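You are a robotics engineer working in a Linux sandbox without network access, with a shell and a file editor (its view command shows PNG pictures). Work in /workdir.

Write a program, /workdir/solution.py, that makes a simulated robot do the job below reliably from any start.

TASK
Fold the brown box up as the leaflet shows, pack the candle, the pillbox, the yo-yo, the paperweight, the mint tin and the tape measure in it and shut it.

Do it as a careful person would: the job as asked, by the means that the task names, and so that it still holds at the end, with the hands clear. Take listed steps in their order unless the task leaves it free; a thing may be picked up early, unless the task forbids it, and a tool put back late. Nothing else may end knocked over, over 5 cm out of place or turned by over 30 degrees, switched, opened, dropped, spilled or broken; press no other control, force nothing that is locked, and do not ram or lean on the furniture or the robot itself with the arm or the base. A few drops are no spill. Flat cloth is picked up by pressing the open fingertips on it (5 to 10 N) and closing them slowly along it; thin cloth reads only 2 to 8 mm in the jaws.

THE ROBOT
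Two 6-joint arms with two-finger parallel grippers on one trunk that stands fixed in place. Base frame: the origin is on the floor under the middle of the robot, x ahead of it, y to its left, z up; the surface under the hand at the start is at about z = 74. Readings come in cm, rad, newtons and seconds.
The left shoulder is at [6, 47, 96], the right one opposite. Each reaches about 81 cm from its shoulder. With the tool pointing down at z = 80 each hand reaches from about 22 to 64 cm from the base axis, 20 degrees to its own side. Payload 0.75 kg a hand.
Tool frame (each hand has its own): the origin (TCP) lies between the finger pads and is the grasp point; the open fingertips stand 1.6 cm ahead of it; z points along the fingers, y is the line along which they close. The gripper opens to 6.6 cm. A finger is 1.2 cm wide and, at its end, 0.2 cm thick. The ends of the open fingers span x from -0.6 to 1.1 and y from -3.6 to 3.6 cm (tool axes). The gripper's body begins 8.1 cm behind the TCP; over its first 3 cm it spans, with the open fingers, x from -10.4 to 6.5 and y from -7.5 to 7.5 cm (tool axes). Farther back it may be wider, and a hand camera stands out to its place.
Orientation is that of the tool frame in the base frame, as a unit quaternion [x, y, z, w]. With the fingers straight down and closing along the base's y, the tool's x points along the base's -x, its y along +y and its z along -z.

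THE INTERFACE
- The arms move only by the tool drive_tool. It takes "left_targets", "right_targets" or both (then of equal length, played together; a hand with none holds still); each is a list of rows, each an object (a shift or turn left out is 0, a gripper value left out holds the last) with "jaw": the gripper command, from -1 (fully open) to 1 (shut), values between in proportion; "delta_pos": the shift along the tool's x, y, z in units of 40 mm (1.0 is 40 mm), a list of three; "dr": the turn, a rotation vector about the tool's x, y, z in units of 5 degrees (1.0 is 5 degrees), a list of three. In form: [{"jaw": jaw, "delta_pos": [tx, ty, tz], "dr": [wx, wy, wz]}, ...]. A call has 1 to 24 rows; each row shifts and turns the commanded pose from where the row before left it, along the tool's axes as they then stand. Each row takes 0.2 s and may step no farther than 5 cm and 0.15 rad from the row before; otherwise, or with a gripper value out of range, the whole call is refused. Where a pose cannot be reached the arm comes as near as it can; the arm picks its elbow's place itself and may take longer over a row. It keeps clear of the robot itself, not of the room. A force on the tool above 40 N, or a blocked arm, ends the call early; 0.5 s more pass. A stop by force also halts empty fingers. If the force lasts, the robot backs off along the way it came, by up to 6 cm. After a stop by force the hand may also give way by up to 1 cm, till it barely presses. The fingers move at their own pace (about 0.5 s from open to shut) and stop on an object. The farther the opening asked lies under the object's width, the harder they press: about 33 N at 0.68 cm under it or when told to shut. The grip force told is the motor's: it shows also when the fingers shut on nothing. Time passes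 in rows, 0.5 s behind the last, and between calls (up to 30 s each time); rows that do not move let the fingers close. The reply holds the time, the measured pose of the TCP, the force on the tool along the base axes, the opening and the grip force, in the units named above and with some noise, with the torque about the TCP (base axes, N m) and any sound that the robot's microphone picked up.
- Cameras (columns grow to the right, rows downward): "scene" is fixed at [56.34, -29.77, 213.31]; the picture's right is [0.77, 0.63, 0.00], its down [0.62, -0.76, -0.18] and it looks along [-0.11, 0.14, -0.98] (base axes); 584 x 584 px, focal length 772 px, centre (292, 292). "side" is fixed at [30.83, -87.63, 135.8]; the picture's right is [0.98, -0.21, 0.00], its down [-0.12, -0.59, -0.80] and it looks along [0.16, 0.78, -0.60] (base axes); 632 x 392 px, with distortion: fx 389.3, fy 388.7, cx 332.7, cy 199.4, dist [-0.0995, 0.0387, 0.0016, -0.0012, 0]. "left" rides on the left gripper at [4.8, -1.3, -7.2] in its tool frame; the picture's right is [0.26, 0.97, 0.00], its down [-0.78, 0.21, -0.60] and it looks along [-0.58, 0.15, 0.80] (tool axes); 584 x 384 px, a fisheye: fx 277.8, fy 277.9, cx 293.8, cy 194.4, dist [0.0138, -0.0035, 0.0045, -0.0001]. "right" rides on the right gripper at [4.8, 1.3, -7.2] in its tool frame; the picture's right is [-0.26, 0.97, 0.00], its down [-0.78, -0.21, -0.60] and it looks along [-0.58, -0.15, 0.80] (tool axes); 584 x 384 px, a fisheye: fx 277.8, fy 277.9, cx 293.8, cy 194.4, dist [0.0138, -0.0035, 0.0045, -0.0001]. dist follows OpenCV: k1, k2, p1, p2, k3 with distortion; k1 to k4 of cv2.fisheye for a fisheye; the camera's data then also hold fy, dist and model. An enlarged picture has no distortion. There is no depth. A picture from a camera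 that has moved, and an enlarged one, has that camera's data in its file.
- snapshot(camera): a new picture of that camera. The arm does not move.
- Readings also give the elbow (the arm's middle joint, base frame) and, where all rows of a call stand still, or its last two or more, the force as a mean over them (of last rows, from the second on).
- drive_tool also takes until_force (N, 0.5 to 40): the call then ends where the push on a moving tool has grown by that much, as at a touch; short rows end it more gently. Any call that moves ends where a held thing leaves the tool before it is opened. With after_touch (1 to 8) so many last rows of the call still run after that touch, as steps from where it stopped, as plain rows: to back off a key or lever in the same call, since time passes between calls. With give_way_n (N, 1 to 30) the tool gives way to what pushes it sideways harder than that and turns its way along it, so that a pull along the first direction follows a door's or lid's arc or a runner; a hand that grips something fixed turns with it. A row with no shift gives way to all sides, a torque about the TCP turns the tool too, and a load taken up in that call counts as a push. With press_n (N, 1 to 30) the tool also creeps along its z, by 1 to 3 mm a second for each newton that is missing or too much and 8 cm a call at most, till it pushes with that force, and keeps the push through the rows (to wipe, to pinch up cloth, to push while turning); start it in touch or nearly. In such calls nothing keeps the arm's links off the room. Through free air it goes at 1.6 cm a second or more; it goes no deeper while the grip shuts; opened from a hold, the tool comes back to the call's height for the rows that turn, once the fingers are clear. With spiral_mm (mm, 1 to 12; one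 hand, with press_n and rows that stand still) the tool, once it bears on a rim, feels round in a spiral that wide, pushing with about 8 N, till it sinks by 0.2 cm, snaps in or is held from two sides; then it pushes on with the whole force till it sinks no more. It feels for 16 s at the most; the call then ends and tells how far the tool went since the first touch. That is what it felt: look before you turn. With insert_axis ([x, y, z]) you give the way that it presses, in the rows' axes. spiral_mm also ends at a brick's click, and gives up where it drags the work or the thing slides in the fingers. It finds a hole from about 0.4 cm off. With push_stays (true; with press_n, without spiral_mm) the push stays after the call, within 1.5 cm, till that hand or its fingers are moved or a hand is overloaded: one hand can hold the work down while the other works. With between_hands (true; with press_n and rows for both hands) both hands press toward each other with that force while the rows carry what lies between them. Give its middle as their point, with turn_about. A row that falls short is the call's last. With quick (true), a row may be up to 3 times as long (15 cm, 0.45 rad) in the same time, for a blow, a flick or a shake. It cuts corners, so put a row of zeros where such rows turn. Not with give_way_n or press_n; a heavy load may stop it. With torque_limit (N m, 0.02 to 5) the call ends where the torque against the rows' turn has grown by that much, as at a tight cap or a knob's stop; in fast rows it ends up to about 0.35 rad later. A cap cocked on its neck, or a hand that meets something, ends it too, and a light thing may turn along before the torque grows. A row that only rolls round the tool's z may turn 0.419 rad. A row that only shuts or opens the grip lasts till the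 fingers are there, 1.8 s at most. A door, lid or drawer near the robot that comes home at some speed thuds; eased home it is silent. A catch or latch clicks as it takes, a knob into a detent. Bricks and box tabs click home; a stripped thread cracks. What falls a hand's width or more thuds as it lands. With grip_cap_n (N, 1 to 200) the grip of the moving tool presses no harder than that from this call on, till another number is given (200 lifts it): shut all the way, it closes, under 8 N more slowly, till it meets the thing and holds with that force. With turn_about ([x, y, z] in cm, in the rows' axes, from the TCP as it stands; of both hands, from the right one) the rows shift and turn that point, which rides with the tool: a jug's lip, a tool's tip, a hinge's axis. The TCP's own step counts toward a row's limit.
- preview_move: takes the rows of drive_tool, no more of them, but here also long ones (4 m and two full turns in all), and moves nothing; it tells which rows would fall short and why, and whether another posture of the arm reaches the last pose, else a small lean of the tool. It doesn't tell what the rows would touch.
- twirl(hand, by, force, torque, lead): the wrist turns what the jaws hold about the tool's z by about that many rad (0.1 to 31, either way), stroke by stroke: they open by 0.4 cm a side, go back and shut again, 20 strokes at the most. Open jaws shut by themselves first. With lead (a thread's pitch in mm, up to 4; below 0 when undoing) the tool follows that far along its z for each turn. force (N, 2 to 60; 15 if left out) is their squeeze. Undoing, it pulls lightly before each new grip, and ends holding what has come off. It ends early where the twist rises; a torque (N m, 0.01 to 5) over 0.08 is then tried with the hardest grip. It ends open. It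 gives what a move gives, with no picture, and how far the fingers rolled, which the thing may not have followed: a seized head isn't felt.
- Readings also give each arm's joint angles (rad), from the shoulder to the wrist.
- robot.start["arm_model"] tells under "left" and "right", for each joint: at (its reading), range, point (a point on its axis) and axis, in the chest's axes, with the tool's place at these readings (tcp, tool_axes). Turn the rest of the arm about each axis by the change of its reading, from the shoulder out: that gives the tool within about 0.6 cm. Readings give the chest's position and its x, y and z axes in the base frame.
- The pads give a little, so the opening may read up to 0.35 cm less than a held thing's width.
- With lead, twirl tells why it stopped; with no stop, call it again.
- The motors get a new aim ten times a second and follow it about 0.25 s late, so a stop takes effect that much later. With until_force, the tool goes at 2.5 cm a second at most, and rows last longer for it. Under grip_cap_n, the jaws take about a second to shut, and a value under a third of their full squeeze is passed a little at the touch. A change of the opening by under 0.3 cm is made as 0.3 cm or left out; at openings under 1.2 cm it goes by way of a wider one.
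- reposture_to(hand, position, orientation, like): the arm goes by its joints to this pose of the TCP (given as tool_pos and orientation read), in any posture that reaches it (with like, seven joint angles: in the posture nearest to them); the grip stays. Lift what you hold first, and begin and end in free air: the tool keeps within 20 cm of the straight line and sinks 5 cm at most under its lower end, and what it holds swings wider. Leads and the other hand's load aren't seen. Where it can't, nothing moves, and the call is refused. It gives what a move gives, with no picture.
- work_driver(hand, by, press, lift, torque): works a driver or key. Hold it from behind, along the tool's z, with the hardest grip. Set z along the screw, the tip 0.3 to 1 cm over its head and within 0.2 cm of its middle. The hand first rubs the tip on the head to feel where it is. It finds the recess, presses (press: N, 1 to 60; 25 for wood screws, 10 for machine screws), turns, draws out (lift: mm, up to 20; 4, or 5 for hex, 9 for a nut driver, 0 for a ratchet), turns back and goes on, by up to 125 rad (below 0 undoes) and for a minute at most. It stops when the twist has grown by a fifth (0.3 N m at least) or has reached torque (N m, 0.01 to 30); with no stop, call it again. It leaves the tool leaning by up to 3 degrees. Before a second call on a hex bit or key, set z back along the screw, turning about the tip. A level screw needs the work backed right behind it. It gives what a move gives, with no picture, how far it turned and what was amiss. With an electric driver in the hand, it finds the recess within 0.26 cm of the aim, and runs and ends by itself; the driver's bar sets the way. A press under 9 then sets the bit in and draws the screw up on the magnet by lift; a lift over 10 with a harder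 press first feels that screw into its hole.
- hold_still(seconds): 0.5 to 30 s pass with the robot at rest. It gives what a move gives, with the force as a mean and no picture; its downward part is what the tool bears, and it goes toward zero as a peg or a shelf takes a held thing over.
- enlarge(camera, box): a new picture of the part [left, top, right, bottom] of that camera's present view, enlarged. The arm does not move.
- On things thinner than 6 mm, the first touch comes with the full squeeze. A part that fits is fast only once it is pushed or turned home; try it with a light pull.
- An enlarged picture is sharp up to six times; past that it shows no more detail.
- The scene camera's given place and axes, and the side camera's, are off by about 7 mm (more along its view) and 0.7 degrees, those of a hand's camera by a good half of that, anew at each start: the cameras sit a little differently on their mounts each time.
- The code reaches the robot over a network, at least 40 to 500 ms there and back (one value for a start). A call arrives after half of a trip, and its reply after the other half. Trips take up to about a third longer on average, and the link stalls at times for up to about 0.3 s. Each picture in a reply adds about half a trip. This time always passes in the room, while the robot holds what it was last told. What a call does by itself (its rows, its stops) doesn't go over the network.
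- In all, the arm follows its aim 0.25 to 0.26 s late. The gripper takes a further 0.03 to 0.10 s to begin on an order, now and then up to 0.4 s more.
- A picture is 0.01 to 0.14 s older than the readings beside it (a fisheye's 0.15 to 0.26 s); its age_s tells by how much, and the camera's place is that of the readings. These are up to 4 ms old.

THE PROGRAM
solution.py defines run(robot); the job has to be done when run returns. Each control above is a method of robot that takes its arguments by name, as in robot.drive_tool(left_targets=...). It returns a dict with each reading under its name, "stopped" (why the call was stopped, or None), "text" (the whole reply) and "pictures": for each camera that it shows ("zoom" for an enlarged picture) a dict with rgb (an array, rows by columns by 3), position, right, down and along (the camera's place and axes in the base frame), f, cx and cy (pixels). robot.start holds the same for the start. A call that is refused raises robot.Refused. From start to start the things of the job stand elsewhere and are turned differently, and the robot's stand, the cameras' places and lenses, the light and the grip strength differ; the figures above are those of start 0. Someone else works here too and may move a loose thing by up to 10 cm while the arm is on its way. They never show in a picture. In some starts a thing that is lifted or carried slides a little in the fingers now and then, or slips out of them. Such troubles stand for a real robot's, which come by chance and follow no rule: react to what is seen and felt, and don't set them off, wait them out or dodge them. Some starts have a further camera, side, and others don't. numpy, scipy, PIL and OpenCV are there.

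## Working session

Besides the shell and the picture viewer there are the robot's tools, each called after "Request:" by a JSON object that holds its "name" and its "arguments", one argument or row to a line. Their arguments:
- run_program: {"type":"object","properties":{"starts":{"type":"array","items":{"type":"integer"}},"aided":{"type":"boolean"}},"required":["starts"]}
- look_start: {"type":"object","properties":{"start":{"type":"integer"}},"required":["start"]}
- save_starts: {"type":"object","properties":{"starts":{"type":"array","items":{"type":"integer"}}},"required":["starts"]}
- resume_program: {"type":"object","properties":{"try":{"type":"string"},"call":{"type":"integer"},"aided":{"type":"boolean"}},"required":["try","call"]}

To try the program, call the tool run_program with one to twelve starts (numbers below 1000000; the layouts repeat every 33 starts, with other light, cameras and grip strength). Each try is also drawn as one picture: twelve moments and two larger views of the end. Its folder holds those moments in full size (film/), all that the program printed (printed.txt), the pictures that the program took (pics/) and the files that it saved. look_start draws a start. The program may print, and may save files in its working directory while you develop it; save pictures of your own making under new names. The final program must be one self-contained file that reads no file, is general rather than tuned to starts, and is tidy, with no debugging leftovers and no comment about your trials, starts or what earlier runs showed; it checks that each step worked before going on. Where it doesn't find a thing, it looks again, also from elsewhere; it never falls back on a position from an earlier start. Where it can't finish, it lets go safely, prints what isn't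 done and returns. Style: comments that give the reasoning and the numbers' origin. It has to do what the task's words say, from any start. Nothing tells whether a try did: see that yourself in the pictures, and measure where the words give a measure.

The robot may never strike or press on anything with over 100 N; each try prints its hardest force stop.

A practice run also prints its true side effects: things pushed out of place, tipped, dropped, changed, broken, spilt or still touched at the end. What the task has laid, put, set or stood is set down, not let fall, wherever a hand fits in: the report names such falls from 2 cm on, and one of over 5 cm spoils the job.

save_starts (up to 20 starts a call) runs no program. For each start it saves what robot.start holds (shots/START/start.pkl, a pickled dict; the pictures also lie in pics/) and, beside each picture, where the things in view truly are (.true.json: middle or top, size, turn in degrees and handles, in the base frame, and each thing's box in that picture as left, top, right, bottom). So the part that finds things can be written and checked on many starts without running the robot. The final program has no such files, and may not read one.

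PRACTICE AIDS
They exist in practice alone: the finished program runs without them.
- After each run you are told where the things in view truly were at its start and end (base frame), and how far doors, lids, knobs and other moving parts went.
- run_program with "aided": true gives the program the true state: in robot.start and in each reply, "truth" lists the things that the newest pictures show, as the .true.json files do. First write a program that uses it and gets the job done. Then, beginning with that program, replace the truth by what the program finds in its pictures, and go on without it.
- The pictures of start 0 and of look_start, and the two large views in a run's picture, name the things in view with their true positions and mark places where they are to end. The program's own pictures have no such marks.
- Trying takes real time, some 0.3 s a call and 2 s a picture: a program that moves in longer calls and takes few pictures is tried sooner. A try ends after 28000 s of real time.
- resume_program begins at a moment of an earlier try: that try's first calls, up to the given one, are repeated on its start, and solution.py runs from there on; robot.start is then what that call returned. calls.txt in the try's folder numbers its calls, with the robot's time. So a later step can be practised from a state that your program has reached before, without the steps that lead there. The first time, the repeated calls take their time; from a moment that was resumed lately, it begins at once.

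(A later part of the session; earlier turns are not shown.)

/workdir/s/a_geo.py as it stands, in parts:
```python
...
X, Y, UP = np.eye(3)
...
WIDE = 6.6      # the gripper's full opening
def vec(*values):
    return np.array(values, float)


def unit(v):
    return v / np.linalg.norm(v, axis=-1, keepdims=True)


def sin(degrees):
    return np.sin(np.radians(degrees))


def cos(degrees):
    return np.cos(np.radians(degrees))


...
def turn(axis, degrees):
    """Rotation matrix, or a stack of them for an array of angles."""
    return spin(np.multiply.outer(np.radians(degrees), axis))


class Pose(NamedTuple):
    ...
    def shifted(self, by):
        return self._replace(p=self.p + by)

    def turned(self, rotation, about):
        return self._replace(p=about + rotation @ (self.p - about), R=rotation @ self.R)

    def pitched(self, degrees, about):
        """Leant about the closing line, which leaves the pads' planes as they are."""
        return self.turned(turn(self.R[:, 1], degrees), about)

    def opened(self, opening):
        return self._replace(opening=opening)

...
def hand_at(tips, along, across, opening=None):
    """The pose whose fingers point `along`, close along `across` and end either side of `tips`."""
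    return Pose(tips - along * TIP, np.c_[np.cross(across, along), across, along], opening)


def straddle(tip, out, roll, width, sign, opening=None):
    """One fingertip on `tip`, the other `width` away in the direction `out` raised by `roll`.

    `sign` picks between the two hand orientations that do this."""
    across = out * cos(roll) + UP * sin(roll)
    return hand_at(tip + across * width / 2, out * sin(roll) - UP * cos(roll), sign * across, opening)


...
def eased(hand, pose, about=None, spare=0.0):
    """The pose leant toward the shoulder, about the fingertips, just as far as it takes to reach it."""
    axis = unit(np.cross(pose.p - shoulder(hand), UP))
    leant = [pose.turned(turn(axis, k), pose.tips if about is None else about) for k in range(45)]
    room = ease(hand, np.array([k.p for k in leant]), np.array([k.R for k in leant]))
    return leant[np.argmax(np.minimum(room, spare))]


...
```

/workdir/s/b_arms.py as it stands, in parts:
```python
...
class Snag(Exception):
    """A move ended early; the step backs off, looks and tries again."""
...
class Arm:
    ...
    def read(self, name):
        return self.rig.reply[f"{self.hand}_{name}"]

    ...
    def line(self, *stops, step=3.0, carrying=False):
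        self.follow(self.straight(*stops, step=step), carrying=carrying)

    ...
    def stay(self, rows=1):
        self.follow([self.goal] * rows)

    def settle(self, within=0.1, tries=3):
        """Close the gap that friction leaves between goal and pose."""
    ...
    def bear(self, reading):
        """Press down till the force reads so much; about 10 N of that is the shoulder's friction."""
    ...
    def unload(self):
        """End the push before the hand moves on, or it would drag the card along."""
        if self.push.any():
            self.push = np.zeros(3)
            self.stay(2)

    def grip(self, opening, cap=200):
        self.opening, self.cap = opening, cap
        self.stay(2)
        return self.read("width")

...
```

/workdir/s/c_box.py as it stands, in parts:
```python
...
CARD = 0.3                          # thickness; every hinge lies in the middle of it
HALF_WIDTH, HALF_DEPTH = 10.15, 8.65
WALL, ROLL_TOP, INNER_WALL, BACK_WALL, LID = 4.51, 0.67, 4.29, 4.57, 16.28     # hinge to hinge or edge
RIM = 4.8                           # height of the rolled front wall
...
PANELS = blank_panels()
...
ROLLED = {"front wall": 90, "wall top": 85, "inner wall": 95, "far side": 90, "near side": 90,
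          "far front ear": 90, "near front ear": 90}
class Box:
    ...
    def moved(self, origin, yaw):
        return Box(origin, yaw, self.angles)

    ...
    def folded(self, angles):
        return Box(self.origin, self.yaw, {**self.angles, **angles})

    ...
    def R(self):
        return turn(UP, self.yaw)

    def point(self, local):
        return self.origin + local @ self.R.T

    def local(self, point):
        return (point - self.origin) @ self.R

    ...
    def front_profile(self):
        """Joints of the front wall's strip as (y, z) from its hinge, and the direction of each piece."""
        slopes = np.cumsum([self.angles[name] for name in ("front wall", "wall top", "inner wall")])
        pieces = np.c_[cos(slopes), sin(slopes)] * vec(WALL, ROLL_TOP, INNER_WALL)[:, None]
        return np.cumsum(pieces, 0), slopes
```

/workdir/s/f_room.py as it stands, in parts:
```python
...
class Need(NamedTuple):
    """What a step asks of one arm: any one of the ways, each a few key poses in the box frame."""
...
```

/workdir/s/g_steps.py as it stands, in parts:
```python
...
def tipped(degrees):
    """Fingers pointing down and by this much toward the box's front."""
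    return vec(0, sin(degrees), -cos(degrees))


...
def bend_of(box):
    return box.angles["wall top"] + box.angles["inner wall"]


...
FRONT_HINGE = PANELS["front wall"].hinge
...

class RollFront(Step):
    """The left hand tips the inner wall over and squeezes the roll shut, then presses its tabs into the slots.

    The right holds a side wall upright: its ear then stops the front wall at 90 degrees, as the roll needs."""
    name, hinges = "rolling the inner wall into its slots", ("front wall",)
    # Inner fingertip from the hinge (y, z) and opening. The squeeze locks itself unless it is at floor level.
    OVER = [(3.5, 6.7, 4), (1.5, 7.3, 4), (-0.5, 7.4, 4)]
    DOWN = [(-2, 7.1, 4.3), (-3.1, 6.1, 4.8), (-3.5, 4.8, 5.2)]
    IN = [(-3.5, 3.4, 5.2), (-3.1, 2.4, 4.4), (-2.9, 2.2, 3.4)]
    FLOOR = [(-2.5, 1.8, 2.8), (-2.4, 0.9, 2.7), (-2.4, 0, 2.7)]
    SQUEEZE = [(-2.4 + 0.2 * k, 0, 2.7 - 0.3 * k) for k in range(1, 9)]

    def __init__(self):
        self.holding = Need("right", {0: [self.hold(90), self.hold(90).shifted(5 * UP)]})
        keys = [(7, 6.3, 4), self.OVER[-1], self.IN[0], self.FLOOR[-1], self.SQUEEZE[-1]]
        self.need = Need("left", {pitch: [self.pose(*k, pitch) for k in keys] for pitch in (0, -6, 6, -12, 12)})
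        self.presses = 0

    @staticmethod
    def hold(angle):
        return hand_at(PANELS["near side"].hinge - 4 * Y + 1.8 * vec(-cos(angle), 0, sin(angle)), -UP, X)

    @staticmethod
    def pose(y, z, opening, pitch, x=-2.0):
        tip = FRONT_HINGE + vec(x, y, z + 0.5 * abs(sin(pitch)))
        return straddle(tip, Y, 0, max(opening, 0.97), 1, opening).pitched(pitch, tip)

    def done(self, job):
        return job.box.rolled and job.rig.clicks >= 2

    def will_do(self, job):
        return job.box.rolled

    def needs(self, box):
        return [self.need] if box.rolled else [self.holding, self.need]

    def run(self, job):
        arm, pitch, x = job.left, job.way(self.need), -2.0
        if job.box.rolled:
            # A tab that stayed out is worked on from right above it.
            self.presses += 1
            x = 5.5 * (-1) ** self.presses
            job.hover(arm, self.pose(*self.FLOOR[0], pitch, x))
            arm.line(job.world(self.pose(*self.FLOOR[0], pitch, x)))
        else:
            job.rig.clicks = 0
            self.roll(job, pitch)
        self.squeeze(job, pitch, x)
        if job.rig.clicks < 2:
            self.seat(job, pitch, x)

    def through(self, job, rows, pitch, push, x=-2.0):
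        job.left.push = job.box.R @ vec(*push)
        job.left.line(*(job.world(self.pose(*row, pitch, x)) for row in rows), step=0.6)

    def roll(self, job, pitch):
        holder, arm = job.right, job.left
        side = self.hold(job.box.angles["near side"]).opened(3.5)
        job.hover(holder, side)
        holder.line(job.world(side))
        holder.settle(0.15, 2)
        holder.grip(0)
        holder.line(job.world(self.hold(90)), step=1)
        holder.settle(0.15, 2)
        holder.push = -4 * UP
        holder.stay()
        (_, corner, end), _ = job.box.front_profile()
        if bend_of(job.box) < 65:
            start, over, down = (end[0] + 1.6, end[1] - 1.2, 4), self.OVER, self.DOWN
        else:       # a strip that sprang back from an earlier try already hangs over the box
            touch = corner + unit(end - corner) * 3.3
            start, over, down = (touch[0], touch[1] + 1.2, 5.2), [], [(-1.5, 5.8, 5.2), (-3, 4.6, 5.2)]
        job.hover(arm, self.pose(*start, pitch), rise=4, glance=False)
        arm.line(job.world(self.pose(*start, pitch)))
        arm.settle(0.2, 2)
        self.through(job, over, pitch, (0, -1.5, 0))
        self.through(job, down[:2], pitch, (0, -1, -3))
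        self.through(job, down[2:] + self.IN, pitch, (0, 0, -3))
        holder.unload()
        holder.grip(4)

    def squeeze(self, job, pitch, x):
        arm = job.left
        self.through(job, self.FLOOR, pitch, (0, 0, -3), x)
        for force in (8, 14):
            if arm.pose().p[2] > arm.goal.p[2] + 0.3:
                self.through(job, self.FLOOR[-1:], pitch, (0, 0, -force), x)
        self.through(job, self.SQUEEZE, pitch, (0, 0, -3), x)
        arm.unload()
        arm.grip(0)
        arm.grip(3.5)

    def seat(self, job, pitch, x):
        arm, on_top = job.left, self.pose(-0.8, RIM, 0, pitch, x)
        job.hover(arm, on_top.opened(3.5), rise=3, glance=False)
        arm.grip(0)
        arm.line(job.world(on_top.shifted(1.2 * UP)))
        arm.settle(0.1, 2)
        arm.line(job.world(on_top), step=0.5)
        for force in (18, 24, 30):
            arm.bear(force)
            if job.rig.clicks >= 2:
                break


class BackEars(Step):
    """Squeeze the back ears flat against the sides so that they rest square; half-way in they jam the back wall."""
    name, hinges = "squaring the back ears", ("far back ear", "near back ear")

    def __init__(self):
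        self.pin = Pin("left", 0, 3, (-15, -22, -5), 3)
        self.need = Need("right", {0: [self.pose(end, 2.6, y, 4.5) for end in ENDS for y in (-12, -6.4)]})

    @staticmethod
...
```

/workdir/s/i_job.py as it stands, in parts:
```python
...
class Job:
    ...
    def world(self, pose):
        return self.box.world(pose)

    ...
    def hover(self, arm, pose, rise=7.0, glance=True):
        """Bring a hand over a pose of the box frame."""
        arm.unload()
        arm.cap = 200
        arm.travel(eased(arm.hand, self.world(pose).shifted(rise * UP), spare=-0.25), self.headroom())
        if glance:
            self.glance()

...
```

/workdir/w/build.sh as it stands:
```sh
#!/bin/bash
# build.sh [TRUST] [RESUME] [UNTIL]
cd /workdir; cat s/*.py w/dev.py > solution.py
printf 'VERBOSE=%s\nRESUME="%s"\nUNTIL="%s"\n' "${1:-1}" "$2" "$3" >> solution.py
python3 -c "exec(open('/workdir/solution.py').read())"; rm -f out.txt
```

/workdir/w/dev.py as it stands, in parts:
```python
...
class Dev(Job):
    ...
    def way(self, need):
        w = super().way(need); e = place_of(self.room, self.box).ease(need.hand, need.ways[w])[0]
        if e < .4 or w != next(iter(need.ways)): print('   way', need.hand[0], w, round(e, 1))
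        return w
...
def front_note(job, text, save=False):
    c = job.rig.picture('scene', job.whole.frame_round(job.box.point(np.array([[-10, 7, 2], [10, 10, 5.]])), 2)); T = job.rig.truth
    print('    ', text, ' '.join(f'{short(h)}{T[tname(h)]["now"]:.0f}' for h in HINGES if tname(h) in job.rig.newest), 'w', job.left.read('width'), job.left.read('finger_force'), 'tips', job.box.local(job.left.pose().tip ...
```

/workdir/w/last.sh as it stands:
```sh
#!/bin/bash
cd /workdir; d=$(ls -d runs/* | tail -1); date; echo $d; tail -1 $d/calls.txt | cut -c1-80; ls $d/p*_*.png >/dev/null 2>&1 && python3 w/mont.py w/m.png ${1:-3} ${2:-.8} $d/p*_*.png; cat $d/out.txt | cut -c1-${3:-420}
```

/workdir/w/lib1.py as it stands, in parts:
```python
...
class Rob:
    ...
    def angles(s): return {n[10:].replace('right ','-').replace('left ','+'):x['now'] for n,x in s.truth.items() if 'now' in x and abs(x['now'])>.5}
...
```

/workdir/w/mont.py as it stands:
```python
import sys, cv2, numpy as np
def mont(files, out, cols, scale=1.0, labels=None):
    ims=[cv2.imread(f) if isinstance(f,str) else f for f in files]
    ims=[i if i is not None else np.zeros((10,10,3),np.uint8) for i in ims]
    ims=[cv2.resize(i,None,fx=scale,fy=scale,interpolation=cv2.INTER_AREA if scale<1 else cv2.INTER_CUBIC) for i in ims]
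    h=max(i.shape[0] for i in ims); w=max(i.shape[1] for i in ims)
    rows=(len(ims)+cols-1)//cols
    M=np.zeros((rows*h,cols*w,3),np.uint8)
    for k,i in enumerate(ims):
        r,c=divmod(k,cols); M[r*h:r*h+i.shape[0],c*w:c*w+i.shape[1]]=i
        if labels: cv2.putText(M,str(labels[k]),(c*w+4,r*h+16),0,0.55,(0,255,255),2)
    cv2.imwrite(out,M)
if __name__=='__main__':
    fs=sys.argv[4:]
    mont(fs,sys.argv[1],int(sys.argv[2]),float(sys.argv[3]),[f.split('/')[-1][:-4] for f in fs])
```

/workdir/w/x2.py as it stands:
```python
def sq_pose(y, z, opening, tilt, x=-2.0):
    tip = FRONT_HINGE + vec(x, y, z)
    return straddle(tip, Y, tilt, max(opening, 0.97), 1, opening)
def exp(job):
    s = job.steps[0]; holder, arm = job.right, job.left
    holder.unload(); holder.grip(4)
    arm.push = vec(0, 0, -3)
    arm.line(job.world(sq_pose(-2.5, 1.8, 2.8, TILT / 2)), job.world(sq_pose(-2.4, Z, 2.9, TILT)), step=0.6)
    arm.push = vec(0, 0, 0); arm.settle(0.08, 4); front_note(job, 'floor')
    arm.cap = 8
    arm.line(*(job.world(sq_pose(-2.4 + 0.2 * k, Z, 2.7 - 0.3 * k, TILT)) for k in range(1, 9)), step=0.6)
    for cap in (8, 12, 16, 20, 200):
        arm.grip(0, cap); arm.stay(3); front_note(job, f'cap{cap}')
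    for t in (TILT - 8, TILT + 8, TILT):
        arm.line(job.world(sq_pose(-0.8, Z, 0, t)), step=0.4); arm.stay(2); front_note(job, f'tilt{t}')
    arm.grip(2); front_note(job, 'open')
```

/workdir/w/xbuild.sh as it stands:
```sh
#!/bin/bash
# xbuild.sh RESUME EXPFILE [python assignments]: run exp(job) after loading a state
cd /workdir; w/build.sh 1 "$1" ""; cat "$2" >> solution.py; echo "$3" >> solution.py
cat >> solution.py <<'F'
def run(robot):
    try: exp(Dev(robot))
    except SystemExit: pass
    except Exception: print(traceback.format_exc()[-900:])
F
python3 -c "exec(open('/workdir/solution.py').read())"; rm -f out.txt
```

```bash
cd /workdir; w/last.sh 3 .8 200
```

```text
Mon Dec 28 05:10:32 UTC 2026
runs/060_start0
381 614.4 s enlarge
     floor F88 T97 I56 B-0 ffe90 ns90 nfe90 nbe63 w 2.89 2.1 tips [-1.94  7.66  0.88] box [0.58 0.35 0.1 ]
     cap8 F89 T97 I62 B0 ffe90 ns90 nfe90 nbe63 w 2.52 7.8 tips [-2.06  8.35  0.74] box [0.47 0.84 0.2 ]
     cap12 F89 T96 I62 B0 ffe90 ns90 nfe90 nbe63 w 2.48 9.7 tips [-2.08  8.36  0.76] box [0.47 0.84 0.2 ]
     cap16 F89 T80 I87 B0 ffe90 ns90 nfe90 nbe63 w 1.89 14.2 tips [-2.07  8.4   0.74] box [0.48 0.61 0.2 ]
     cap20 F90 T71 I109 B-1 ffe90 ns90 nfe90 nbe63 w 0.85 18.3 tips [-2.06  8.38  0.84] box [0.46 0.08 0.3 ]
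     cap200 F90 T71 I109 B-1 ffe90 ns90 nfe90 nbe63 w 0.81 32.8 tips [-2.07  8.37  0.88] box [0.46 0.08 0.3 ]
     tilt-8 F90 T70 I110 B-1 ffe90 ns90 nfe90 nbe63 w 0.81 33.6 tips [-2.09  8.4   0.75] box [0.46 0.08 1.2 ]
     tilt8 F90 T78 I102 B1 ffe90 ns90 nfe90 nbe63 w 0.85 33.6 tips [-2.21  8.59  0.93] box [0.36 0.34 0.3 ]
     tilt0 F90 T75 I106 B-1 ffe90 ns90 nfe90 nbe63 w 0.81 32.5 tips [-2.18  8.61  0.7 ] box [0.36 0.34 0.3 ]
     open F90 T76 I103 B-0 ffe90 ns90 nfe90 nbe63 w 2.04 0.0 tips [-2.14  8.66  0.58] box [0.36 0.34 0.2 ]
```

```bash
cd /workdir; sed -i 's/for cap in (8, 12, 16, 20, 200)/for cap in (12, 15, 18, 22, 26, 200)/' w/x2.py; python3 - <<'E'
s=open('/workdir/w/x2.py').read()
s=s[:s.index("    for t in (TILT - 8")]+"    arm.grip(2); front_note(job, 'open')\n"
open('/workdir/w/x2.py','w').write(s)
E
w/xbuild.sh 059_start0/state_349.pkl w/x2.py "Z=1.3; TILT=0"
```

```text
(no output)
```

Request:
{"name": "resume_program", "arguments": {
  "try": "059_start0",
  "call": 349,
  "aided": true
}}

```text
start 0: the program ran to its end; ended at 609 s after 27 calls; force stops 0; side effects: none; picture: runs/061_start0/film.png
truly, at the start (base frame, cm): brown box middle [41.4, -15.2, 74.1], turned -172.0 degrees; candle middle [34.2, 22.2, 76.2], turned -90.0 degrees; brown box inside top [41.5, -15.3, 74.3], turned -172.0 degrees; pillbox middle [34.2, 13.2, 75.8], turned -90.0 degrees; yo-yo middle [43.2, 22.1, 76.2], turned -90.0 degrees; paperweight middle [43.2, 13.1, 75.9], turned -90.0 degrees; mint tin middle [52.2, 22.1, 75.7], turned -90.0 degrees; tape measure middle [51.9, 13.1, 75.7], turned -90.0 degrees; blue kit board middle [43.2, 17.6, 74.4], turned -90.0 degrees; brown box right front ear middle [27.7, -5.7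, 74.1], turned to -0.0 degrees (shut 90.0, open 0.0); brown box wall top middle [39.7, -1.8, 74.1], turned to -0.0 degrees (shut 90.0, open 0.0); brown box front wall middle [40.0, -4.3, 74.1], turned to -0.0 degrees (shut 90.0, open 0.0); brown box inner wall middle [39.3, 0.8, 74.1], turned to 0.0 degrees (shut 90.0, open 0.0); brown box right side middle [29.1, -16.8, 74.1], turned to 0.0 degrees (shut 90.0, open 0.0); brown box left front ear middle [52.3, -2.4, 74.1], turned to -0.0 degrees (shut 90.0, open 0.0); brown box right back ear middle [30.6, -27.6, 74.1], turned to 0.0 degrees (shut 90.0, open 0.0)
truly, at the end (base frame, cm): brown box middle [38.6, -10.5, 74.2], turned -156.0 degrees; candle middle [34.2, 22.2, 76.2], turned -90.0 degrees; brown box inside top [38.7, -10.7, 74.3], turned -156.0 degrees; pillbox middle [34.2, 13.2, 75.8], turned -90.0 degrees; yo-yo middle [43.2, 22.1, 76.2], turned -90.0 degrees; paperweight middle [43.2, 13.1, 75.9], turned -90.0 degrees; mint tin middle [52.2, 22.1, 75.7], turned -90.0 degrees; tape measure middle [51.9, 13.1, 75.7], turned -90.0 degrees; brown box inner wall middle [35.3, -3.3, 76.6], turned to 101.2 degrees (shut 90.0, open 0.0); brown box front wall middle [35.0, -2.6, 76.4], turned to 89.5 degrees (shut 90.0, open 0.0); brown box wall top middle [35.2, -2.9, 78.7], turned to 77.7 degrees (shut 90.0, open 0.0); brown box right side middle [29.3, -14.7, 76.4], turned to 89.1 degrees (shut 90.0, open 0.0); brown box right front ear middle [28.5, -6.0, 76.4], turned to 89.6 degrees (shut 90.0, open 0.0); brown box right back ear middle [35.3, -22.4, 76.4], turned to 63.3 degrees (shut 90.0, open 0.0); brown box left front ear middle [41.9, 0.1, 76.5], turned to 89.6 degrees (shut 90.0, open 0.0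); brown box back wall middle [43.1, -20.5, 74.2], turned to -0.2 degrees (shut 90.0, open 0.0)
truly, parts that move: brown box right front ear turns from 90 (shut) to 0 (open) degrees: -0 at the start, -0 to 89.6 on the way, 89.6 at the end; brown box wall top turns from 90 (shut) to 0 (open) degrees: -0 at the start, -0 to 97.6 on the way, 77.7 at the end; brown box front wall turns from 90 (shut) to 0 (open) degrees: -0 at the start, -0 to 89.9 on the way, 89.5 at the end; brown box inner wall turns from 90 (shut) to 0 (open) degrees: 0 at the start, 0 to 108.7 on the way, 101.2 at the end; brown box right side turns from 90 (shut) to 0 (open) degrees: 0 at the start, 0 to 90.1 on the way, 89.1 at the end; brown box left front ear turns from 90 (shut) to 0 (open) degrees: -0 at the start, -0 to 89.6 on the way, 89.6 at the end; brown box right back ear turns from 90 (shut) to 0 (open) degrees: 0 at the start, 0 to 63.3 on the way, 63.3 at the end; brown box back wall turns from 90 (shut) to 0 (open) degrees: -0 at the start, -0.5 to 1.1 on the way, -0.2 at the end
```

```bash
cd /workdir; w/last.sh 3 .8 200 | sed 's/B-*[01] ffe.* w / w /'; w/xbuild.sh 059_start0/state_349.pkl w/x2.py "Z=0.7; TILT=-10"
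```

```text
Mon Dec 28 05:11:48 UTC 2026
runs/061_start0
376 608.6 s enlarge
     floor F88 T97 I52  w 2.92 3.0 tips [-2.02  7.72  1.51] box [0.49 0.39 0.1 ]
     cap12 F89 T97 I62  w 2.18 9.4 tips [-2.11  8.22  1.54] box [0.48 0.61 0.2 ]
     cap15 F89 T96 I62  w 2.18 12.5 tips [-2.1   8.25  1.63] box [0.48 0.61 0.2 ]
     cap18 F89 T94 I65  w 2.11 16.1 tips [-2.09  8.29  1.69] box [0.48 0.61 0.3 ]
     cap22 F88 T88 I74  w 1.96 16.8 tips [-2.1   8.23  1.76] box [0.44 0.52 0.3 ]
     cap26 F89 T76 I94  w 1.48 22.6 tips [-2.09  8.22  1.83] box [0.45 0.3  0.3 ]
     cap200 F90 T72 I108  w 0.81 31.7 tips [-2.1   8.2   1.84] box [ 0.47 -0.15  0.4 ]
     open F90 T78 I101  w 2.04 0.2 tips [-2.08  8.19  1.85] box [0.46 0.08 0.2 ]
```

Request:
{"name": "resume_program", "arguments": {
  "try": "059_start0",
  "call": 349,
  "aided": true
}}

```text
start 0: the program ran to its end; ended at 610 s after 29 calls; force stops 0; side effects: none; picture: runs/062_start0/film.png
truly, at the start (base frame, cm): brown box middle [41.4, -15.2, 74.1], turned -172.0 degrees; candle middle [34.2, 22.2, 76.2], turned -90.0 degrees; brown box inside top [41.5, -15.3, 74.3], turned -172.0 degrees; pillbox middle [34.2, 13.2, 75.8], turned -90.0 degrees; yo-yo middle [43.2, 22.1, 76.2], turned -90.0 degrees; paperweight middle [43.2, 13.1, 75.9], turned -90.0 degrees; mint tin middle [52.2, 22.1, 75.7], turned -90.0 degrees; tape measure middle [51.9, 13.1, 75.7], turned -90.0 degrees; blue kit board middle [43.2, 17.6, 74.4], turned -90.0 degrees; brown box right front ear middle [27.7, -5.7, 74.1], turned to -0.0 degrees (shut 90.0, open 0.0); brown box wall top middle [39.7, -1.8, 74.1], turned to -0.0 degrees (shut 90.0, open 0.0); brown box front wall middle [40.0, -4.3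, 74.1], turned to -0.0 degrees (shut 90.0, open 0.0); brown box inner wall middle [39.3, 0.8, 74.1], turned to 0.0 degrees (shut 90.0, open 0.0); brown box right side middle [29.1, -16.8, 74.1], turned to 0.0 degrees (shut 90.0, open 0.0); brown box left front ear middle [52.3, -2.4, 74.1], turned to -0.0 degrees (shut 90.0, open 0.0); brown box right back ear middle [30.6, -27.6, 74.1], turned to 0.0 degrees (shut 90.0, open 0.0)
truly, at the end (base frame, cm): brown box middle [38.7, -10.3, 74.1], turned -156.0 degrees; candle middle [34.2, 22.2, 76.2], turned -90.0 degrees; brown box inside top [38.7, -10.5, 74.3], turned -156.0 degrees; pillbox middle [34.2, 13.2, 75.8], turned -90.0 degrees; yo-yo middle [43.2, 22.1, 76.2], turned -90.0 degrees; paperweight middle [43.2, 13.1, 75.9], turned -90.0 degrees; mint tin middle [52.2, 22.1, 75.7], turned -90.0 degrees; tape measure middle [51.9, 13.1, 75.7], turned -90.0 degrees; brown box front wall middle [35.2, -2.3, 76.4], turned to 88.9 degrees (shut 90.0, open 0.0); brown box inner wall middle [35.6, -3.2, 76.7], turned to 97.6 degrees (shut 90.0, open 0.0); brown box wall top middle [35.3, -2.6, 78.8], turned to 73.7 degrees (shut 90.0, open 0.0); brown box right side middle [29.4, -14.4, 76.4], turned to 89.8 degrees (shut 90.0, open 0.0); brown box right front ear middle [28.6, -5.6, 76.4], turned to 89.5 degrees (shut 90.0, open 0.0); brown box right back ear middle [35.3, -22.1, 76.4], turned to 63.3 degrees (shut 90.0, open 0.0); brown box left front ear middle [42.0, 0.3, 76.4], turned to 89.5 degrees (shut 90.0, open 0.0); brown box back wall middle [43.1, -20.3, 74.2], turned to 0.0 degrees (shut 90.0, open 0.0)
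truly, parts that move: brown box right front ear turns from 90 (shut) to 0 (open) degrees: -0 at the start, -0 to 89.5 on the way, 89.5 at the end; brown box wall top turns from 90 (shut) to 0 (open) degrees: -0 at the start, -0 to 97.4 on the way, 73.7 at the end; brown box front wall turns from 90 (shut) to 0 (open) degrees: -0 at the start, -0 to 88.9 on the way, 88.9 at the end; brown box inner wall turns from 90 (shut) to 0 (open) degrees: 0 at the start, 0 to 97.6 on the way, 97.6 at the end; brown box right side turns from 90 (shut) to 0 (open) degrees: 0 at the start, 0 to 90.1 on the way, 89.8 at the end; brown box left front ear turns from 90 (shut) to 0 (open) degrees: -0 at the start, -0 to 89.5 on the way, 89.5 at the end; brown box right back ear turns from 90 (shut) to 0 (open) degrees: 0 at the start, 0 to 63.3 on the way, 63.3 at the end; brown box back wall turns from 90 (shut) to 0 (open) degrees: -0 at the start, -2.4 to 1.8 on the way, 0 at the end
```

```bash
cd /workdir; w/last.sh 3 .8 200 | sed 's/B-*[01] ffe.* w / w /'
```

```text
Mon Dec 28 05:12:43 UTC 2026
runs/062_start0
378 609.6 s enlarge
     floor F88 T97 I54 B-2 ffe90 ns90 nfe90 nbe63 w 3.0 5.0 tips [-1.96  7.56  0.63] box [0.58 0.35 0.8 ]
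     cap12 F89 T96 I62 B-2 ffe90 ns90 nfe90 nbe63 w 2.48 9.8 tips [-1.91  8.32  0.85] box [0.56 0.8  0.9 ]
     cap15 F89 T96 I63 B-2 ffe90 ns90 nfe90 nbe63 w 2.44 12.2 tips [-1.88  8.28  0.92] box [0.56 0.8  1.  ]
     cap18 F89 T94 I65 B-2 ffe90 ns90 nfe90 nbe63 w 2.41 15.7 tips [-1.89  8.32  0.96] box [0.56 0.8  1.  ]
     cap22 F88 T82 I84  w 1.92 16.8 tips [-1.86  8.27  1.05] box [0.53 0.48 0.8 ]
     cap26 F89 T77 I91  w 1.7 20.9 tips [-1.85  8.25  1.11] box [0.58 0.35 0.8 ]
     cap200 F89 T74 I97 B2 ffe90 ns90 nfe90 nbe63 w 1.52 33.0 tips [-1.84  8.18  1.16] box [0.63 0.22 0.7 ]
     open F89 T74 I98  w 2.0 0.0 tips [-1.88  8.26  1.17] box [0.63 0.22 0.1 ]
```

```bash
cd /workdir; sed -i 's/for cap in (12, 15, 18, 22, 26, 200)/for cap in (10, 13, 16, 19, 23, 200)/' w/x2.py; w/xbuild.sh 059_start0/state_349.pkl w/x2.py "Z=0.7; TILT=12"
```

```text
(no output)
```

Request:
{"name": "resume_program", "arguments": {
  "try": "059_start0",
  "call": 349,
  "aided": true
}}

```text
start 0: the program ran to its end; ended at 585 s after 2 calls; force stops 0; side effects: favour box inner is still touched; picture: runs/063_start0/film.png
truly, at the start (base frame, cm): brown box middle [41.4, -15.2, 74.1], turned -172.0 degrees; candle middle [34.2, 22.2, 76.2], turned -90.0 degrees; brown box inside top [41.5, -15.3, 74.3], turned -172.0 degrees; pillbox middle [34.2, 13.2, 75.8], turned -90.0 degrees; yo-yo middle [43.2, 22.1, 76.2], turned -90.0 degrees; paperweight middle [43.2, 13.1, 75.9], turned -90.0 degrees; mint tin middle [52.2, 22.1, 75.7], turned -90.0 degrees; tape measure middle [51.9, 13.1, 75.7], turned -90.0 degrees; blue kit board middle [43.2, 17.6, 74.4], turned -90.0 degrees; brown box right front ear middle [27.7, -5.7, 74.1], turned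 to -0.0 degrees (shut 90.0, open 0.0); brown box wall top middle [39.7, -1.8, 74.1], turned to -0.0 degrees (shut 90.0, open 0.0); brown box front wall middle [40.0, -4.3, 74.1], turned to -0.0 degrees (shut 90.0, open 0.0); brown box inner wall middle [39.3, 0.8, 74.1], turned to 0.0 degrees (shut 90.0, open 0.0); brown box right side middle [29.1, -16.8, 74.1], turned to 0.0 degrees (shut 90.0, open 0.0); brown box left front ear middle [52.3, -2.4, 74.1], turned to -0.0 degrees (shut 90.0, open 0.0); brown box right back ear middle [30.6, -27.6, 74.1], turned to 0.0 degrees (shut 90.0, open 0.0)
truly, at the end (base frame, cm): brown box middle [38.7, -10.4, 74.1], turned -156.0 degrees; candle middle [34.2, 22.2, 76.2], turned -90.0 degrees; brown box inside top [38.8, -10.6, 74.3], turned -156.0 degrees; pillbox middle [34.2, 13.2, 75.8], turned -90.0 degrees; yo-yo middle [43.2, 22.1, 76.2], turned -90.0 degrees; paperweight middle [43.2, 13.1, 75.9], turned -90.0 degrees; mint tin middle [52.2, 22.1, 75.7], turned -90.0 degrees; tape measure middle [51.9, 13.1, 75.7], turned -90.0 degrees; brown box wall top middle [35.3, -2.7, 78.6], turned to 97.4 degrees (shut 90.0, open 0.0); brown box inner wall middle [36.1, -4.6, 77.2], turned to 33.7 degrees (shut 90.0, open 0.0); brown box front wall middle [35.2, -2.4, 76.4], turned to 87.8 degrees (shut 90.0, open 0.0); brown box right side middle [29.5, -14.6, 76.4], turned to 90.1 degrees (shut 90.0, open 0.0); brown box right front ear middle [28.7, -5.8, 76.4], turned to 89.5 degrees (shut 90.0, open 0.0); brown box right back ear middle [35.4, -22.3, 76.4], turned to 63.3 degrees (shut 90.0, open 0.0); brown box left front ear middle [42.0, 0.2, 76.4], turned to 89.5 degrees (shut 90.0, open 0.0); brown box back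 wall middle [43.2, -20.4, 74.1], turned to -0.0 degrees (shut 90.0, open 0.0)
truly, parts that move: brown box right front ear turns from 90 (shut) to 0 (open) degrees: -0 at the start, -0 to 89.5 on the way, 89.5 at the end; brown box wall top turns from 90 (shut) to 0 (open) degrees: -0 at the start, -0 to 97.4 on the way, 97.4 at the end; brown box front wall turns from 90 (shut) to 0 (open) degrees: -0 at the start, -0 to 87.8 on the way, 87.8 at the end; brown box inner wall turns from 90 (shut) to 0 (open) degrees: 0 at the start, 0 to 33.7 on the way, 33.7 at the end; brown box right side turns from 90 (shut) to 0 (open) degrees: 0 at the start, 0 to 90.1 on the way, 90.1 at the end; brown box left front ear turns from 90 (shut) to 0 (open) degrees: -0 at the start, -0 to 89.5 on the way, 89.5 at the end; brown box right back ear turns from 90 (shut) to 0 (open) degrees: 0 at the start, 0 to 63.3 on the way, 63.3 at the end; brown box back wall turns from 90 (shut) to 0 (open) degrees: -0 at the start, -0 to -0 on the way, -0 at the end
```

```bash
cd /workdir; w/last.sh 3 .8 200 | sed 's/B-*[012] ffe.* w / w /'
```

```text
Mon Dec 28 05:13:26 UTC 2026
runs/063_start0
351 585.3 s drive_tool
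Traceback (most recent call last):
  File "solution.py", line 2039, in run
    try: exp(Dev(robot))
         ~~~^^^^^^^^^^^^
  File "solution.py", line 2030, in exp
    arm.line(job.world(sq_pose(-2.5, 1.8, 2.8, TILT / 2)), job.world(sq_pose(-2.4, Z, 2.9, TILT)), step=0.6)
    ~~~~~~~~^^^^^^^^^^^^^^^^^^^^^^^^^^^^^^^^^^^^^^^^^^^^^^^^^^^^^^^^^^^^^^^^^^^^^^^^^^^^^^^^^^^^^^^^^^^^^^^^
  File "solution.py", line 378, in line
    self.follow(self.straight(*stops, step=step), carrying=carrying)
    ~~~~~~~~~~~^^^^^^^^^^^^^^^^^^^^^^^^^^^^^^^^^^^^^^^^^^^^^^^^^^^^^
  File "solution.py", line 323, in follow
    self.solve(pose.shifted(self.trim))
    ~~~~~~~~~~^^^^^^^^^^^^^^^^^^^^^^^^^
  File "solution.py", line 291, in solve
    raise Snag(f"a pose is out of the {self.hand} arm's reach")
<run_path>.Snag: a pose is out of the left arm's reach
```

```bash
cd /workdir; cat > w/x2.py <<'E'
def sq_pose(y, z, opening, tilt, x=-2.0, width=None):
    tip = FRONT_HINGE + vec(x, y, z)
    return straddle(tip, Y, tilt, width or max(opening, 0.97), 1, opening)
def exp(job):
    s = job.steps[0]; holder, arm = job.right, job.left
    holder.unload(); holder.grip(4)
    arm.push = vec(0, 0, -3)
    arm.line(job.world(sq_pose(-2.5, 1.8, 2.8, 0)), job.world(sq_pose(-2.4, Z, 2.9, 0)), step=0.6)
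    arm.push = vec(0, 0, 0); arm.settle(0.08, 4); front_note(job, 'floor')
    arm.cap = CAP
    arm.line(*(job.world(sq_pose(-2.4 + 0.2 * k, Z, 2.7 - 0.3 * k, 0)) for k in range(1, 9)), step=0.6)
    arm.grip(0, CAP); front_note(job, 'shut')
    base = arm.goal
    for k in range(5):
        for t in (-12, 0):
            arm.line(base.turned(turn(job.box.R @ X, t), base.tips), step=0.8); arm.stay(1); front_note(job, f'tilt{t}')
        if arm.read('width') < 1: break
    arm.grip(2); front_note(job, 'open')
E
w/xbuild.sh 059_start0/state_349.pkl w/x2.py "Z=1.0; CAP=15"
```

```text
(no output)
```

Request:
{"name": "resume_program", "arguments": {
  "try": "059_start0",
  "call": 349,
  "aided": true
}}

```text
start 0: the program ran to its end; ended at 625 s after 43 calls; force stops 0; side effects: favour box is still touched; favour box front is still touched; favour box inner is still touched; picture: runs/064_start0/film.png
truly, at the start (base frame, cm): brown box middle [41.4, -15.2, 74.1], turned -172.0 degrees; candle middle [34.2, 22.2, 76.2], turned -90.0 degrees; brown box inside top [41.5, -15.3, 74.3], turned -172.0 degrees; pillbox middle [34.2, 13.2, 75.8], turned -90.0 degrees; yo-yo middle [43.2, 22.1, 76.2], turned -90.0 degrees; paperweight middle [43.2, 13.1, 75.9], turned -90.0 degrees; mint tin middle [52.2, 22.1, 75.7], turned -90.0 degrees; tape measure middle [51.9, 13.1, 75.7], turned -90.0 degrees; blue kit board middle [43.2, 17.6, 74.4], turned -90.0 degrees; brown box right front ear middle [27.7, -5.7, 74.1], turned to -0.0 degrees (shut 90.0, open 0.0); brown box wall top middle [39.7, -1.8, 74.1], turned to -0.0 degrees (shut 90.0, open 0.0); brown box front wall middle [40.0, -4.3, 74.1], turned to -0.0 degrees (shut 90.0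, open 0.0); brown box inner wall middle [39.3, 0.8, 74.1], turned to 0.0 degrees (shut 90.0, open 0.0); brown box right side middle [29.1, -16.8, 74.1], turned to 0.0 degrees (shut 90.0, open 0.0); brown box left front ear middle [52.3, -2.4, 74.1], turned to -0.0 degrees (shut 90.0, open 0.0); brown box right back ear middle [30.6, -27.6, 74.1], turned to 0.0 degrees (shut 90.0, open 0.0)
truly, at the end (base frame, cm): brown box middle [38.1, -9.7, 74.2], turned -156.0 degrees; candle middle [34.2, 22.2, 76.2], turned -90.0 degrees; brown box inside top [38.2, -9.9, 74.3], turned -156.0 degrees; pillbox middle [34.2, 13.2, 75.8], turned -90.0 degrees; yo-yo middle [43.2, 22.1, 76.2], turned -90.0 degrees; paperweight middle [43.2, 13.1, 75.9], turned -90.0 degrees; mint tin middle [52.2, 22.1, 75.7], turned -90.0 degrees; tape measure middle [51.9, 13.1, 75.7], turned -90.0 degrees; brown box inner wall middle [35.0, -2.8, 76.7], turned to 92.9 degrees (shut 90.0, open 0.0); brown box front wall middle [34.5, -1.8, 76.4], turned to 88.6 degrees (shut 90.0, open 0.0); brown box wall top middle [34.7, -2.0, 78.8], turned to 74.6 degrees (shut 90.0, open 0.0); brown box right back ear middle [34.8, -21.6, 76.4], turned to 63.3 degrees (shut 90.0, open 0.0); brown box right front ear middle [28.0, -5.1, 76.4], turned to 89.5 degrees (shut 90.0, open 0.0); brown box right side middle [28.9, -13.9, 76.4], turned to 89.5 degrees (shut 90.0, open 0.0); brown box left front ear middle [41.4, 0.9, 76.4], turned to 89.5 degrees (shut 90.0, open 0.0); brown box back wall middle [42.6, -19.7, 74.2], turned to -0.0 degrees (shut 90.0, open 0.0)
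truly, parts that move: brown box right front ear turns from 90 (shut) to 0 (open) degrees: -0 at the start, -0 to 89.6 on the way, 89.5 at the end; brown box wall top turns from 90 (shut) to 0 (open) degrees: -0 at the start, -0 to 97.7 on the way, 74.6 at the end; brown box front wall turns from 90 (shut) to 0 (open) degrees: -0 at the start, -0 to 89.2 on the way, 88.6 at the end; brown box inner wall turns from 90 (shut) to 0 (open) degrees: 0 at the start, 0 to 100.9 on the way, 92.9 at the end; brown box right side turns from 90 (shut) to 0 (open) degrees: 0 at the start, 0 to 90.1 on the way, 89.5 at the end; brown box left front ear turns from 90 (shut) to 0 (open) degrees: -0 at the start, -0 to 89.6 on the way, 89.5 at the end; brown box right back ear turns from 90 (shut) to 0 (open) degrees: 0 at the start, 0 to 63.3 on the way, 63.3 at the end; brown box back wall turns from 90 (shut) to 0 (open) degrees: -0 at the start, -1.8 to -0 on the way, -0 at the end
```

```bash
cd /workdir; w/last.sh 3 .8 200 | sed 's/B-*[012] ffe.* w / w /'
```

```text
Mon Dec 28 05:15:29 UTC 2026
runs/064_start0
392 625.2 s enlarge
     floor F88 T97 I54  w 2.89 0.9 tips [-1.92  7.64  1.33] box [0.54 0.26 0.1 ]
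     shut F89 T96 I63  w 2.26 15.4 tips [-2.08  8.29  1.2 ] box [0.52 0.71 0.1 ]
     tilt-12 F89 T95 I64  w 2.11 15.1 tips [-2.06  8.45  1.38] box [0.39 0.65 0.3 ]
     tilt0 F89 T95 I64  w 2.15 16.5 tips [-2.07  8.27  1.39] box [0.48 0.61 0.1 ]
     tilt-12 F89 T94 I66  w 2.04 12.1 tips [-2.07  8.36  1.53] box [0.44 0.52 0.3 ]
     tilt0 F89 T93 I66  w 2.07 16.3 tips [-2.06  8.17  1.48] box [0.44 0.52 0.1 ]
     tilt-12 F88 T87 I75  w 1.89 14.3 tips [-2.09  8.39  1.49] box [0.44 0.52 0.4 ]
     tilt0 F88 T87 I77  w 1.92 15.5 tips [-2.1   8.27  1.35] box [0.44 0.52 0.1 ]
     tilt-12 F89 T78 I90  w 1.63 14.2 tips [-2.09  8.5   1.27] box [0.44 0.52 0.6 ]
     tilt0 F89 T77 I92  w 1.63 14.2 tips [-2.15  8.38  1.15] box [0.4  0.43 0.1 ]
     tilt-12 F89 T72 I100  w 1.37 13.8 tips [-2.16  8.55  1.11] box [0.4  0.43 0.9 ]
     tilt0 F89 T72 I101  w 1.33 14.3 tips [-2.17  8.46  1.01] box [0.4  0.43 0.1 ]
     open F89 T75 I93  w 1.85 2.1 tips [-2.28  8.81  0.4 ] box [0.33 1.01 0.2 ]
```

```bash
cd /workdir; cat w/ed.py
python3 - <<'E'
s=open('/workdir/s/g_steps.py').read()
a=s.index("class RollFront(Step):"); b=s.index("class BackEars(Step):")
new='''class RollFront(Step):
    """The left hand tips the inner wall over and squeezes the roll shut, then presses its tabs into the slots.

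    The right holds a side wall upright: its ear then stops the front wall at 90 degrees, as the roll needs."""
    name, hinges = "rolling the inner wall into its slots", ("front wall",)
    # Inner fingertip from the hinge (y, z) and opening.
    OVER = [(3.5, 6.7, 4), (1.5, 7.3, 4), (-0.5, 7.4, 4)]
    DOWN = [(-2, 7.1, 4.3), (-3.1, 6.1, 4.8), (-3.5, 4.8, 5.2)]
    IN = [(-3.5, 3.4, 5.2), (-3.1, 2.4, 4.4), (-2.9, 2.2, 3.4)]
    # The tabs scrape over the floor, so the squeeze has to act low, yet with the fingertips off the floor.
    LOW = [(-2.5, 1.8, 2.8), (-2.4, 1.1, 2.8), (-2.4, 0.6, 2.8)]
    SQUEEZE = [(-2.4 + 0.2 * k, 0.6, 2.7 - 0.3 * k) for k in range(1, 9)]
    THICK = ROLL_TOP + CARD

    def __init__(self):
        self.holding = Need("right", {0: [self.hold(90), self.hold(90).shifted(5 * UP)]})
        keys = [(7, 6.3, 4), self.OVER[-1], self.IN[0], self.LOW[-1], self.SQUEEZE[-1]]
        self.need = Need("left", {pitch: [self.pose(*k, pitch) for k in keys] for pitch in (0, -6, 6, -12, 12)})
        self.pressing = Need("left", {(k, sign): [hand_at(vec(0, HALF_DEPTH - 0.5, RIM), tipped(-k), sign * X, 5)]
                                      for k in (0, 10) for sign in (-1, 1)})
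        self.presses = 0

    @staticmethod
    def hold(angle):
        return hand_at(PANELS["near side"].hinge - 4 * Y + 1.8 * vec(-cos(angle), 0, sin(angle)), -UP, X)

    def pose(self, y, z, opening, pitch, x=-2.0):
        tip = FRONT_HINGE + vec(x, y, z + 0.5 * abs(sin(pitch)))
        return straddle(tip, Y, 0, max(opening, self.THICK), 1, opening).pitched(pitch, tip)

    def done(self, job):
        return job.box.rolled and job.rig.clicks >= 2

    def will_do(self, job):
        return job.box.rolled

    def needs(self, box):
        return [self.need] if box.rolled else [self.holding, self.need]

    def run(self, job):
        arm, pitch, x = job.left, job.way(self.need), -2.0
        if job.box.rolled:
            # A tab that stayed out is worked on from right above it.
            self.presses += 1
            x = 4.0 * (-1) ** self.presses
            job.hover(arm, self.pose(*self.LOW[0], pitch, x))
            arm.line(job.world(self.pose(*self.LOW[0], pitch, x)))
        else:
            job.rig.clicks = 0
            self.roll(job, pitch)
        if self.squeeze(job, pitch, x) and job.rig.clicks < 2:
            self.seat(job, x * (self.presses > 0))

    def through(self, job, rows, pitch, push, x=-2.0):
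        job.left.push = job.box.R @ vec(*push)
        job.left.line(*(job.world(self.pose(*row, pitch, x)) for row in rows), step=0.6)

    def roll(self, job, pitch):
        holder, arm = job.right, job.left
        side = self.hold(job.box.angles["near side"]).opened(3.5)
        job.hover(holder, side)
        holder.line(job.world(side))
        holder.settle(0.15, 2)
        holder.grip(0)
        holder.line(job.world(self.hold(90)), step=1)
        holder.settle(0.15, 2)
        holder.push = -4 * UP
        holder.stay()
        (_, corner, end), _ = job.box.front_profile()
        if bend_of(job.box) < 65:
            start, over, down = (end[0] + 1.6, end[1] - 1.2, 4), self.OVER, self.DOWN
        else:       # a strip that sprang back from an earlier try already hangs over the box
            touch = corner + unit(end - corner) * 3.3
            start, over, down = (touch[0], touch[1] + 1.2, 5.2), [], [(-1.5, 5.8, 5.2), (-3, 4.6, 5.2)]
        job.hover(arm, self.pose(*start, pitch), rise=4, glance=False)
        arm.line(job.world(self.pose(*start, pitch)))
        arm.settle(0.2, 2)
        self.through(job, over, pitch, (0, -1.5, 0))
        for rows, push in ((down[:2], (0, -1, -3)), (down[2:] + self.IN[:1], (0, 0, -3)), (self.IN[1:], (0, 0, -3))):
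            self.through(job, rows, pitch, push)
            if arm.pose().p[2] > arm.goal.p[2] + 1.1:
                self.leave(job, pitch)
                raise Snag("the inner wall does not go down")
        holder.unload()
        holder.grip(4)

    def squeeze(self, job, pitch, x):
        """Returns whether the roll closed."""
        arm = job.left
        self.through(job, self.LOW, pitch, (0, 0, -3), x)
        for force in (8, 14):
            if arm.pose().p[2] > arm.goal.p[2] + 0.4:
                self.through(job, self.LOW[-1:], pitch, (0, 0, -force), x)
        self.through(job, self.SQUEEZE, pitch, (0, 0, 0), x)
        upright, closed = arm.goal, False
        for _ in range(5):
            # Rocking the hand lifts the inner wall off the floor a little, which frees the tabs.
            arm.line(upright.turned(turn(job.box.R @ X, -12), upright.tips), upright, step=0.8)
            closed = arm.grip(0) < self.THICK + 0.03
            if closed:
                # The squeeze has drawn the box to the hand.
                drawn = job.box.local(arm.pose().tips)[1] - (HALF_DEPTH - ROLL_TOP / 2)
                job.box = job.box.folded(ROLLED).moved(job.box.point(drawn * Y), job.box.yaw)
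                break
        self.leave(job, pitch, x)
        return closed

    def leave(self, job, pitch, x=-2.0):
        """Open wide enough for the whole strip, which would wedge between the pads if it sprang back."""
        height = max(job.box.local(job.left.pose().tips)[2], 1.0)
        job.left.push = np.zeros(3)
        job.left.line(*(eased(job.left.hand, job.world(self.pose(y, z, opening, pitch, x)), spare=-0.25)
                        for y, z, opening in ((-2.6, height, 4), (-5, height + 0.5, WIDE), (-4, 9, WIDE))), step=1.2)

    def seat(self, job, x):
        """Press on the roll with the fingertips' broad side across it."""
        arm, on_top = job.left, self.pressing.ways[job.way(self.pressing)][0].shifted(x * X)
        on_top = on_top.shifted(-0.28 * on_top.R[:, 0])     # the middle of a fingertip lies off the tool's axis
        job.hover(arm, on_top, rise=3, glance=False)
        arm.line(job.world(on_top.shifted(1.2 * UP)))
        arm.settle(0.12, 2)
        arm.line(job.world(on_top), step=0.5)
        for force in (18, 24, 30):
            arm.bear(force)
            if job.rig.clicks >= 2:
                break


'''
open('/workdir/s/g_steps.py','w').write(s[:a]+new+s[b:])
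E
w/build.sh 1 058_start0/state_335.pkl "shutting the lid"
```

```text
def sub(path,a,b):
    path='/workdir/'+path; s=open(path).read(); assert s.count(a)==1,(path,a,s.count(a)); open(path,'w').write(s.replace(a,b))
def cut(path,a,b,new):
    path='/workdir/'+path; s=open(path).read(); assert s.count(a)==1,(a,s.count(a)); i=s.index(a); j=s.index(b,i) if b else len(s); open(path,'w').write(s[:i]+new+s[j:])
```

Request:
{"name": "resume_program", "arguments": {
  "try": "058_start0",
  "call": 335,
  "aided": true
}}

```text
start 0: the program ran to its end; ended at 1006 s after 253 calls; force stops 0; side effects: none; picture: runs/065_start0/film.png
truly, at the start (base frame, cm): brown box middle [41.4, -15.2, 74.1], turned -172.0 degrees; candle middle [34.2, 22.2, 76.2], turned -90.0 degrees; brown box inside top [41.5, -15.3, 74.3], turned -172.0 degrees; pillbox middle [34.2, 13.2, 75.8], turned -90.0 degrees; yo-yo middle [43.2, 22.1, 76.2], turned -90.0 degrees; paperweight middle [43.2, 13.1, 75.9], turned -90.0 degrees; mint tin middle [52.2, 22.1, 75.7], turned -90.0 degrees; tape measure middle [51.9, 13.1, 75.7], turned -90.0 degrees; blue kit board middle [43.2, 17.6, 74.4], turned -90.0 degrees; brown box right front ear middle [27.7, -5.7, 74.1], turned to -0.0 degrees (shut 90.0, open 0.0); brown box wall top middle [39.7, -1.8, 74.1], turned to -0.0 degrees (shut 90.0, open 0.0); brown box front wall middle [40.0, -4.3, 74.1], turned to -0.0 degrees (shut 90.0, open 0.0); brown box inner wall middle [39.3, 0.8, 74.1], turned to 0.0 degrees (shut 90.0, open 0.0); brown box right side middle [29.1, -16.8, 74.1], turned to 0.0 degrees (shut 90.0, open 0.0); brown box left front ear middle [52.3, -2.4, 74.1], turned to -0.0 degrees (shut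 90.0, open 0.0); brown box right back ear middle [30.6, -27.6, 74.1], turned to 0.0 degrees (shut 90.0, open 0.0)
truly, at the end (base frame, cm): brown box middle [39.1, -5.6, 74.1], turned -178.0 degrees; candle middle [34.2, 22.2, 76.2], turned -90.0 degrees; brown box inside top [39.1, -5.8, 74.3], turned -178.0 degrees; pillbox middle [34.2, 13.2, 75.8], turned -90.0 degrees; yo-yo middle [43.2, 22.1, 76.2], turned -90.0 degrees; paperweight middle [43.2, 13.1, 75.9], turned -90.0 degrees; mint tin middle [52.2, 22.1, 75.7], turned -90.0 degrees; tape measure middle [51.9, 13.1, 75.7], turned -90.0 degrees; brown box right lid wing middle [30.0, -25.1, 81.9], turned to 89.7 degrees (shut 90.0, open 0.0); brown box lid flap middle [39.9, -32.3, 85.9], turned to 70.3 degrees (shut 90.0, open 0.0); brown box lid middle [39.7, -25.4, 80.2], turned to -0.4 degrees (shut 90.0, open 0.0); brown box right back ear middle [31.8, -14.0, 76.4], turned to 93.7 degrees (shut 90.0, open 0.0); brown box back wall middle [39.4, -16.3, 75.2], turned to 28.8 degrees (shut 90.0, open 0.0); brown box left lid wing middle [49.5, -24.6, 81.9], turned to 86.7 degrees (shut 90.0, open 0.0); blue kit board middle [43.2, 17.6, 74.4], turned -90.0 degrees; brown box right side middle [29.0, -5.9, 76.4], turned to 90.9 degrees (shut 90.0, open 0.0)
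truly, parts that move: brown box right front ear turns from 90 (shut) to 0 (open) degrees: -0 at the start, -0 to 90.2 on the way, 89.6 at the end; brown box wall top turns from 90 (shut) to 0 (open) degrees: -0 at the start, -0 to 98.4 on the way, 85.4 at the end; brown box front wall turns from 90 (shut) to 0 (open) degrees: -0 at the start, -0 to 90.7 on the way, 89.4 at the end; brown box inner wall turns from 90 (shut) to 0 (open) degrees: 0 at the start, 0 to 108.5 on the way, 93.7 at the end; brown box right side turns from 90 (shut) to 0 (open) degrees: 0 at the start, 0 to 90.9 on the way, 90.9 at the end; brown box left front ear turns from 90 (shut) to 0 (open) degrees: -0 at the start, -0 to 108 on the way, 89.6 at the end; brown box right back ear turns from 90 (shut) to 0 (open) degrees: 0 at the start, 0 to 172 on the way, 93.7 at the end; brown box right lid wing turns from 90 (shut) to 0 (open) degrees: 0.3 at the start, 0.3 to 165.1 on the way, 89.7 at the end
```

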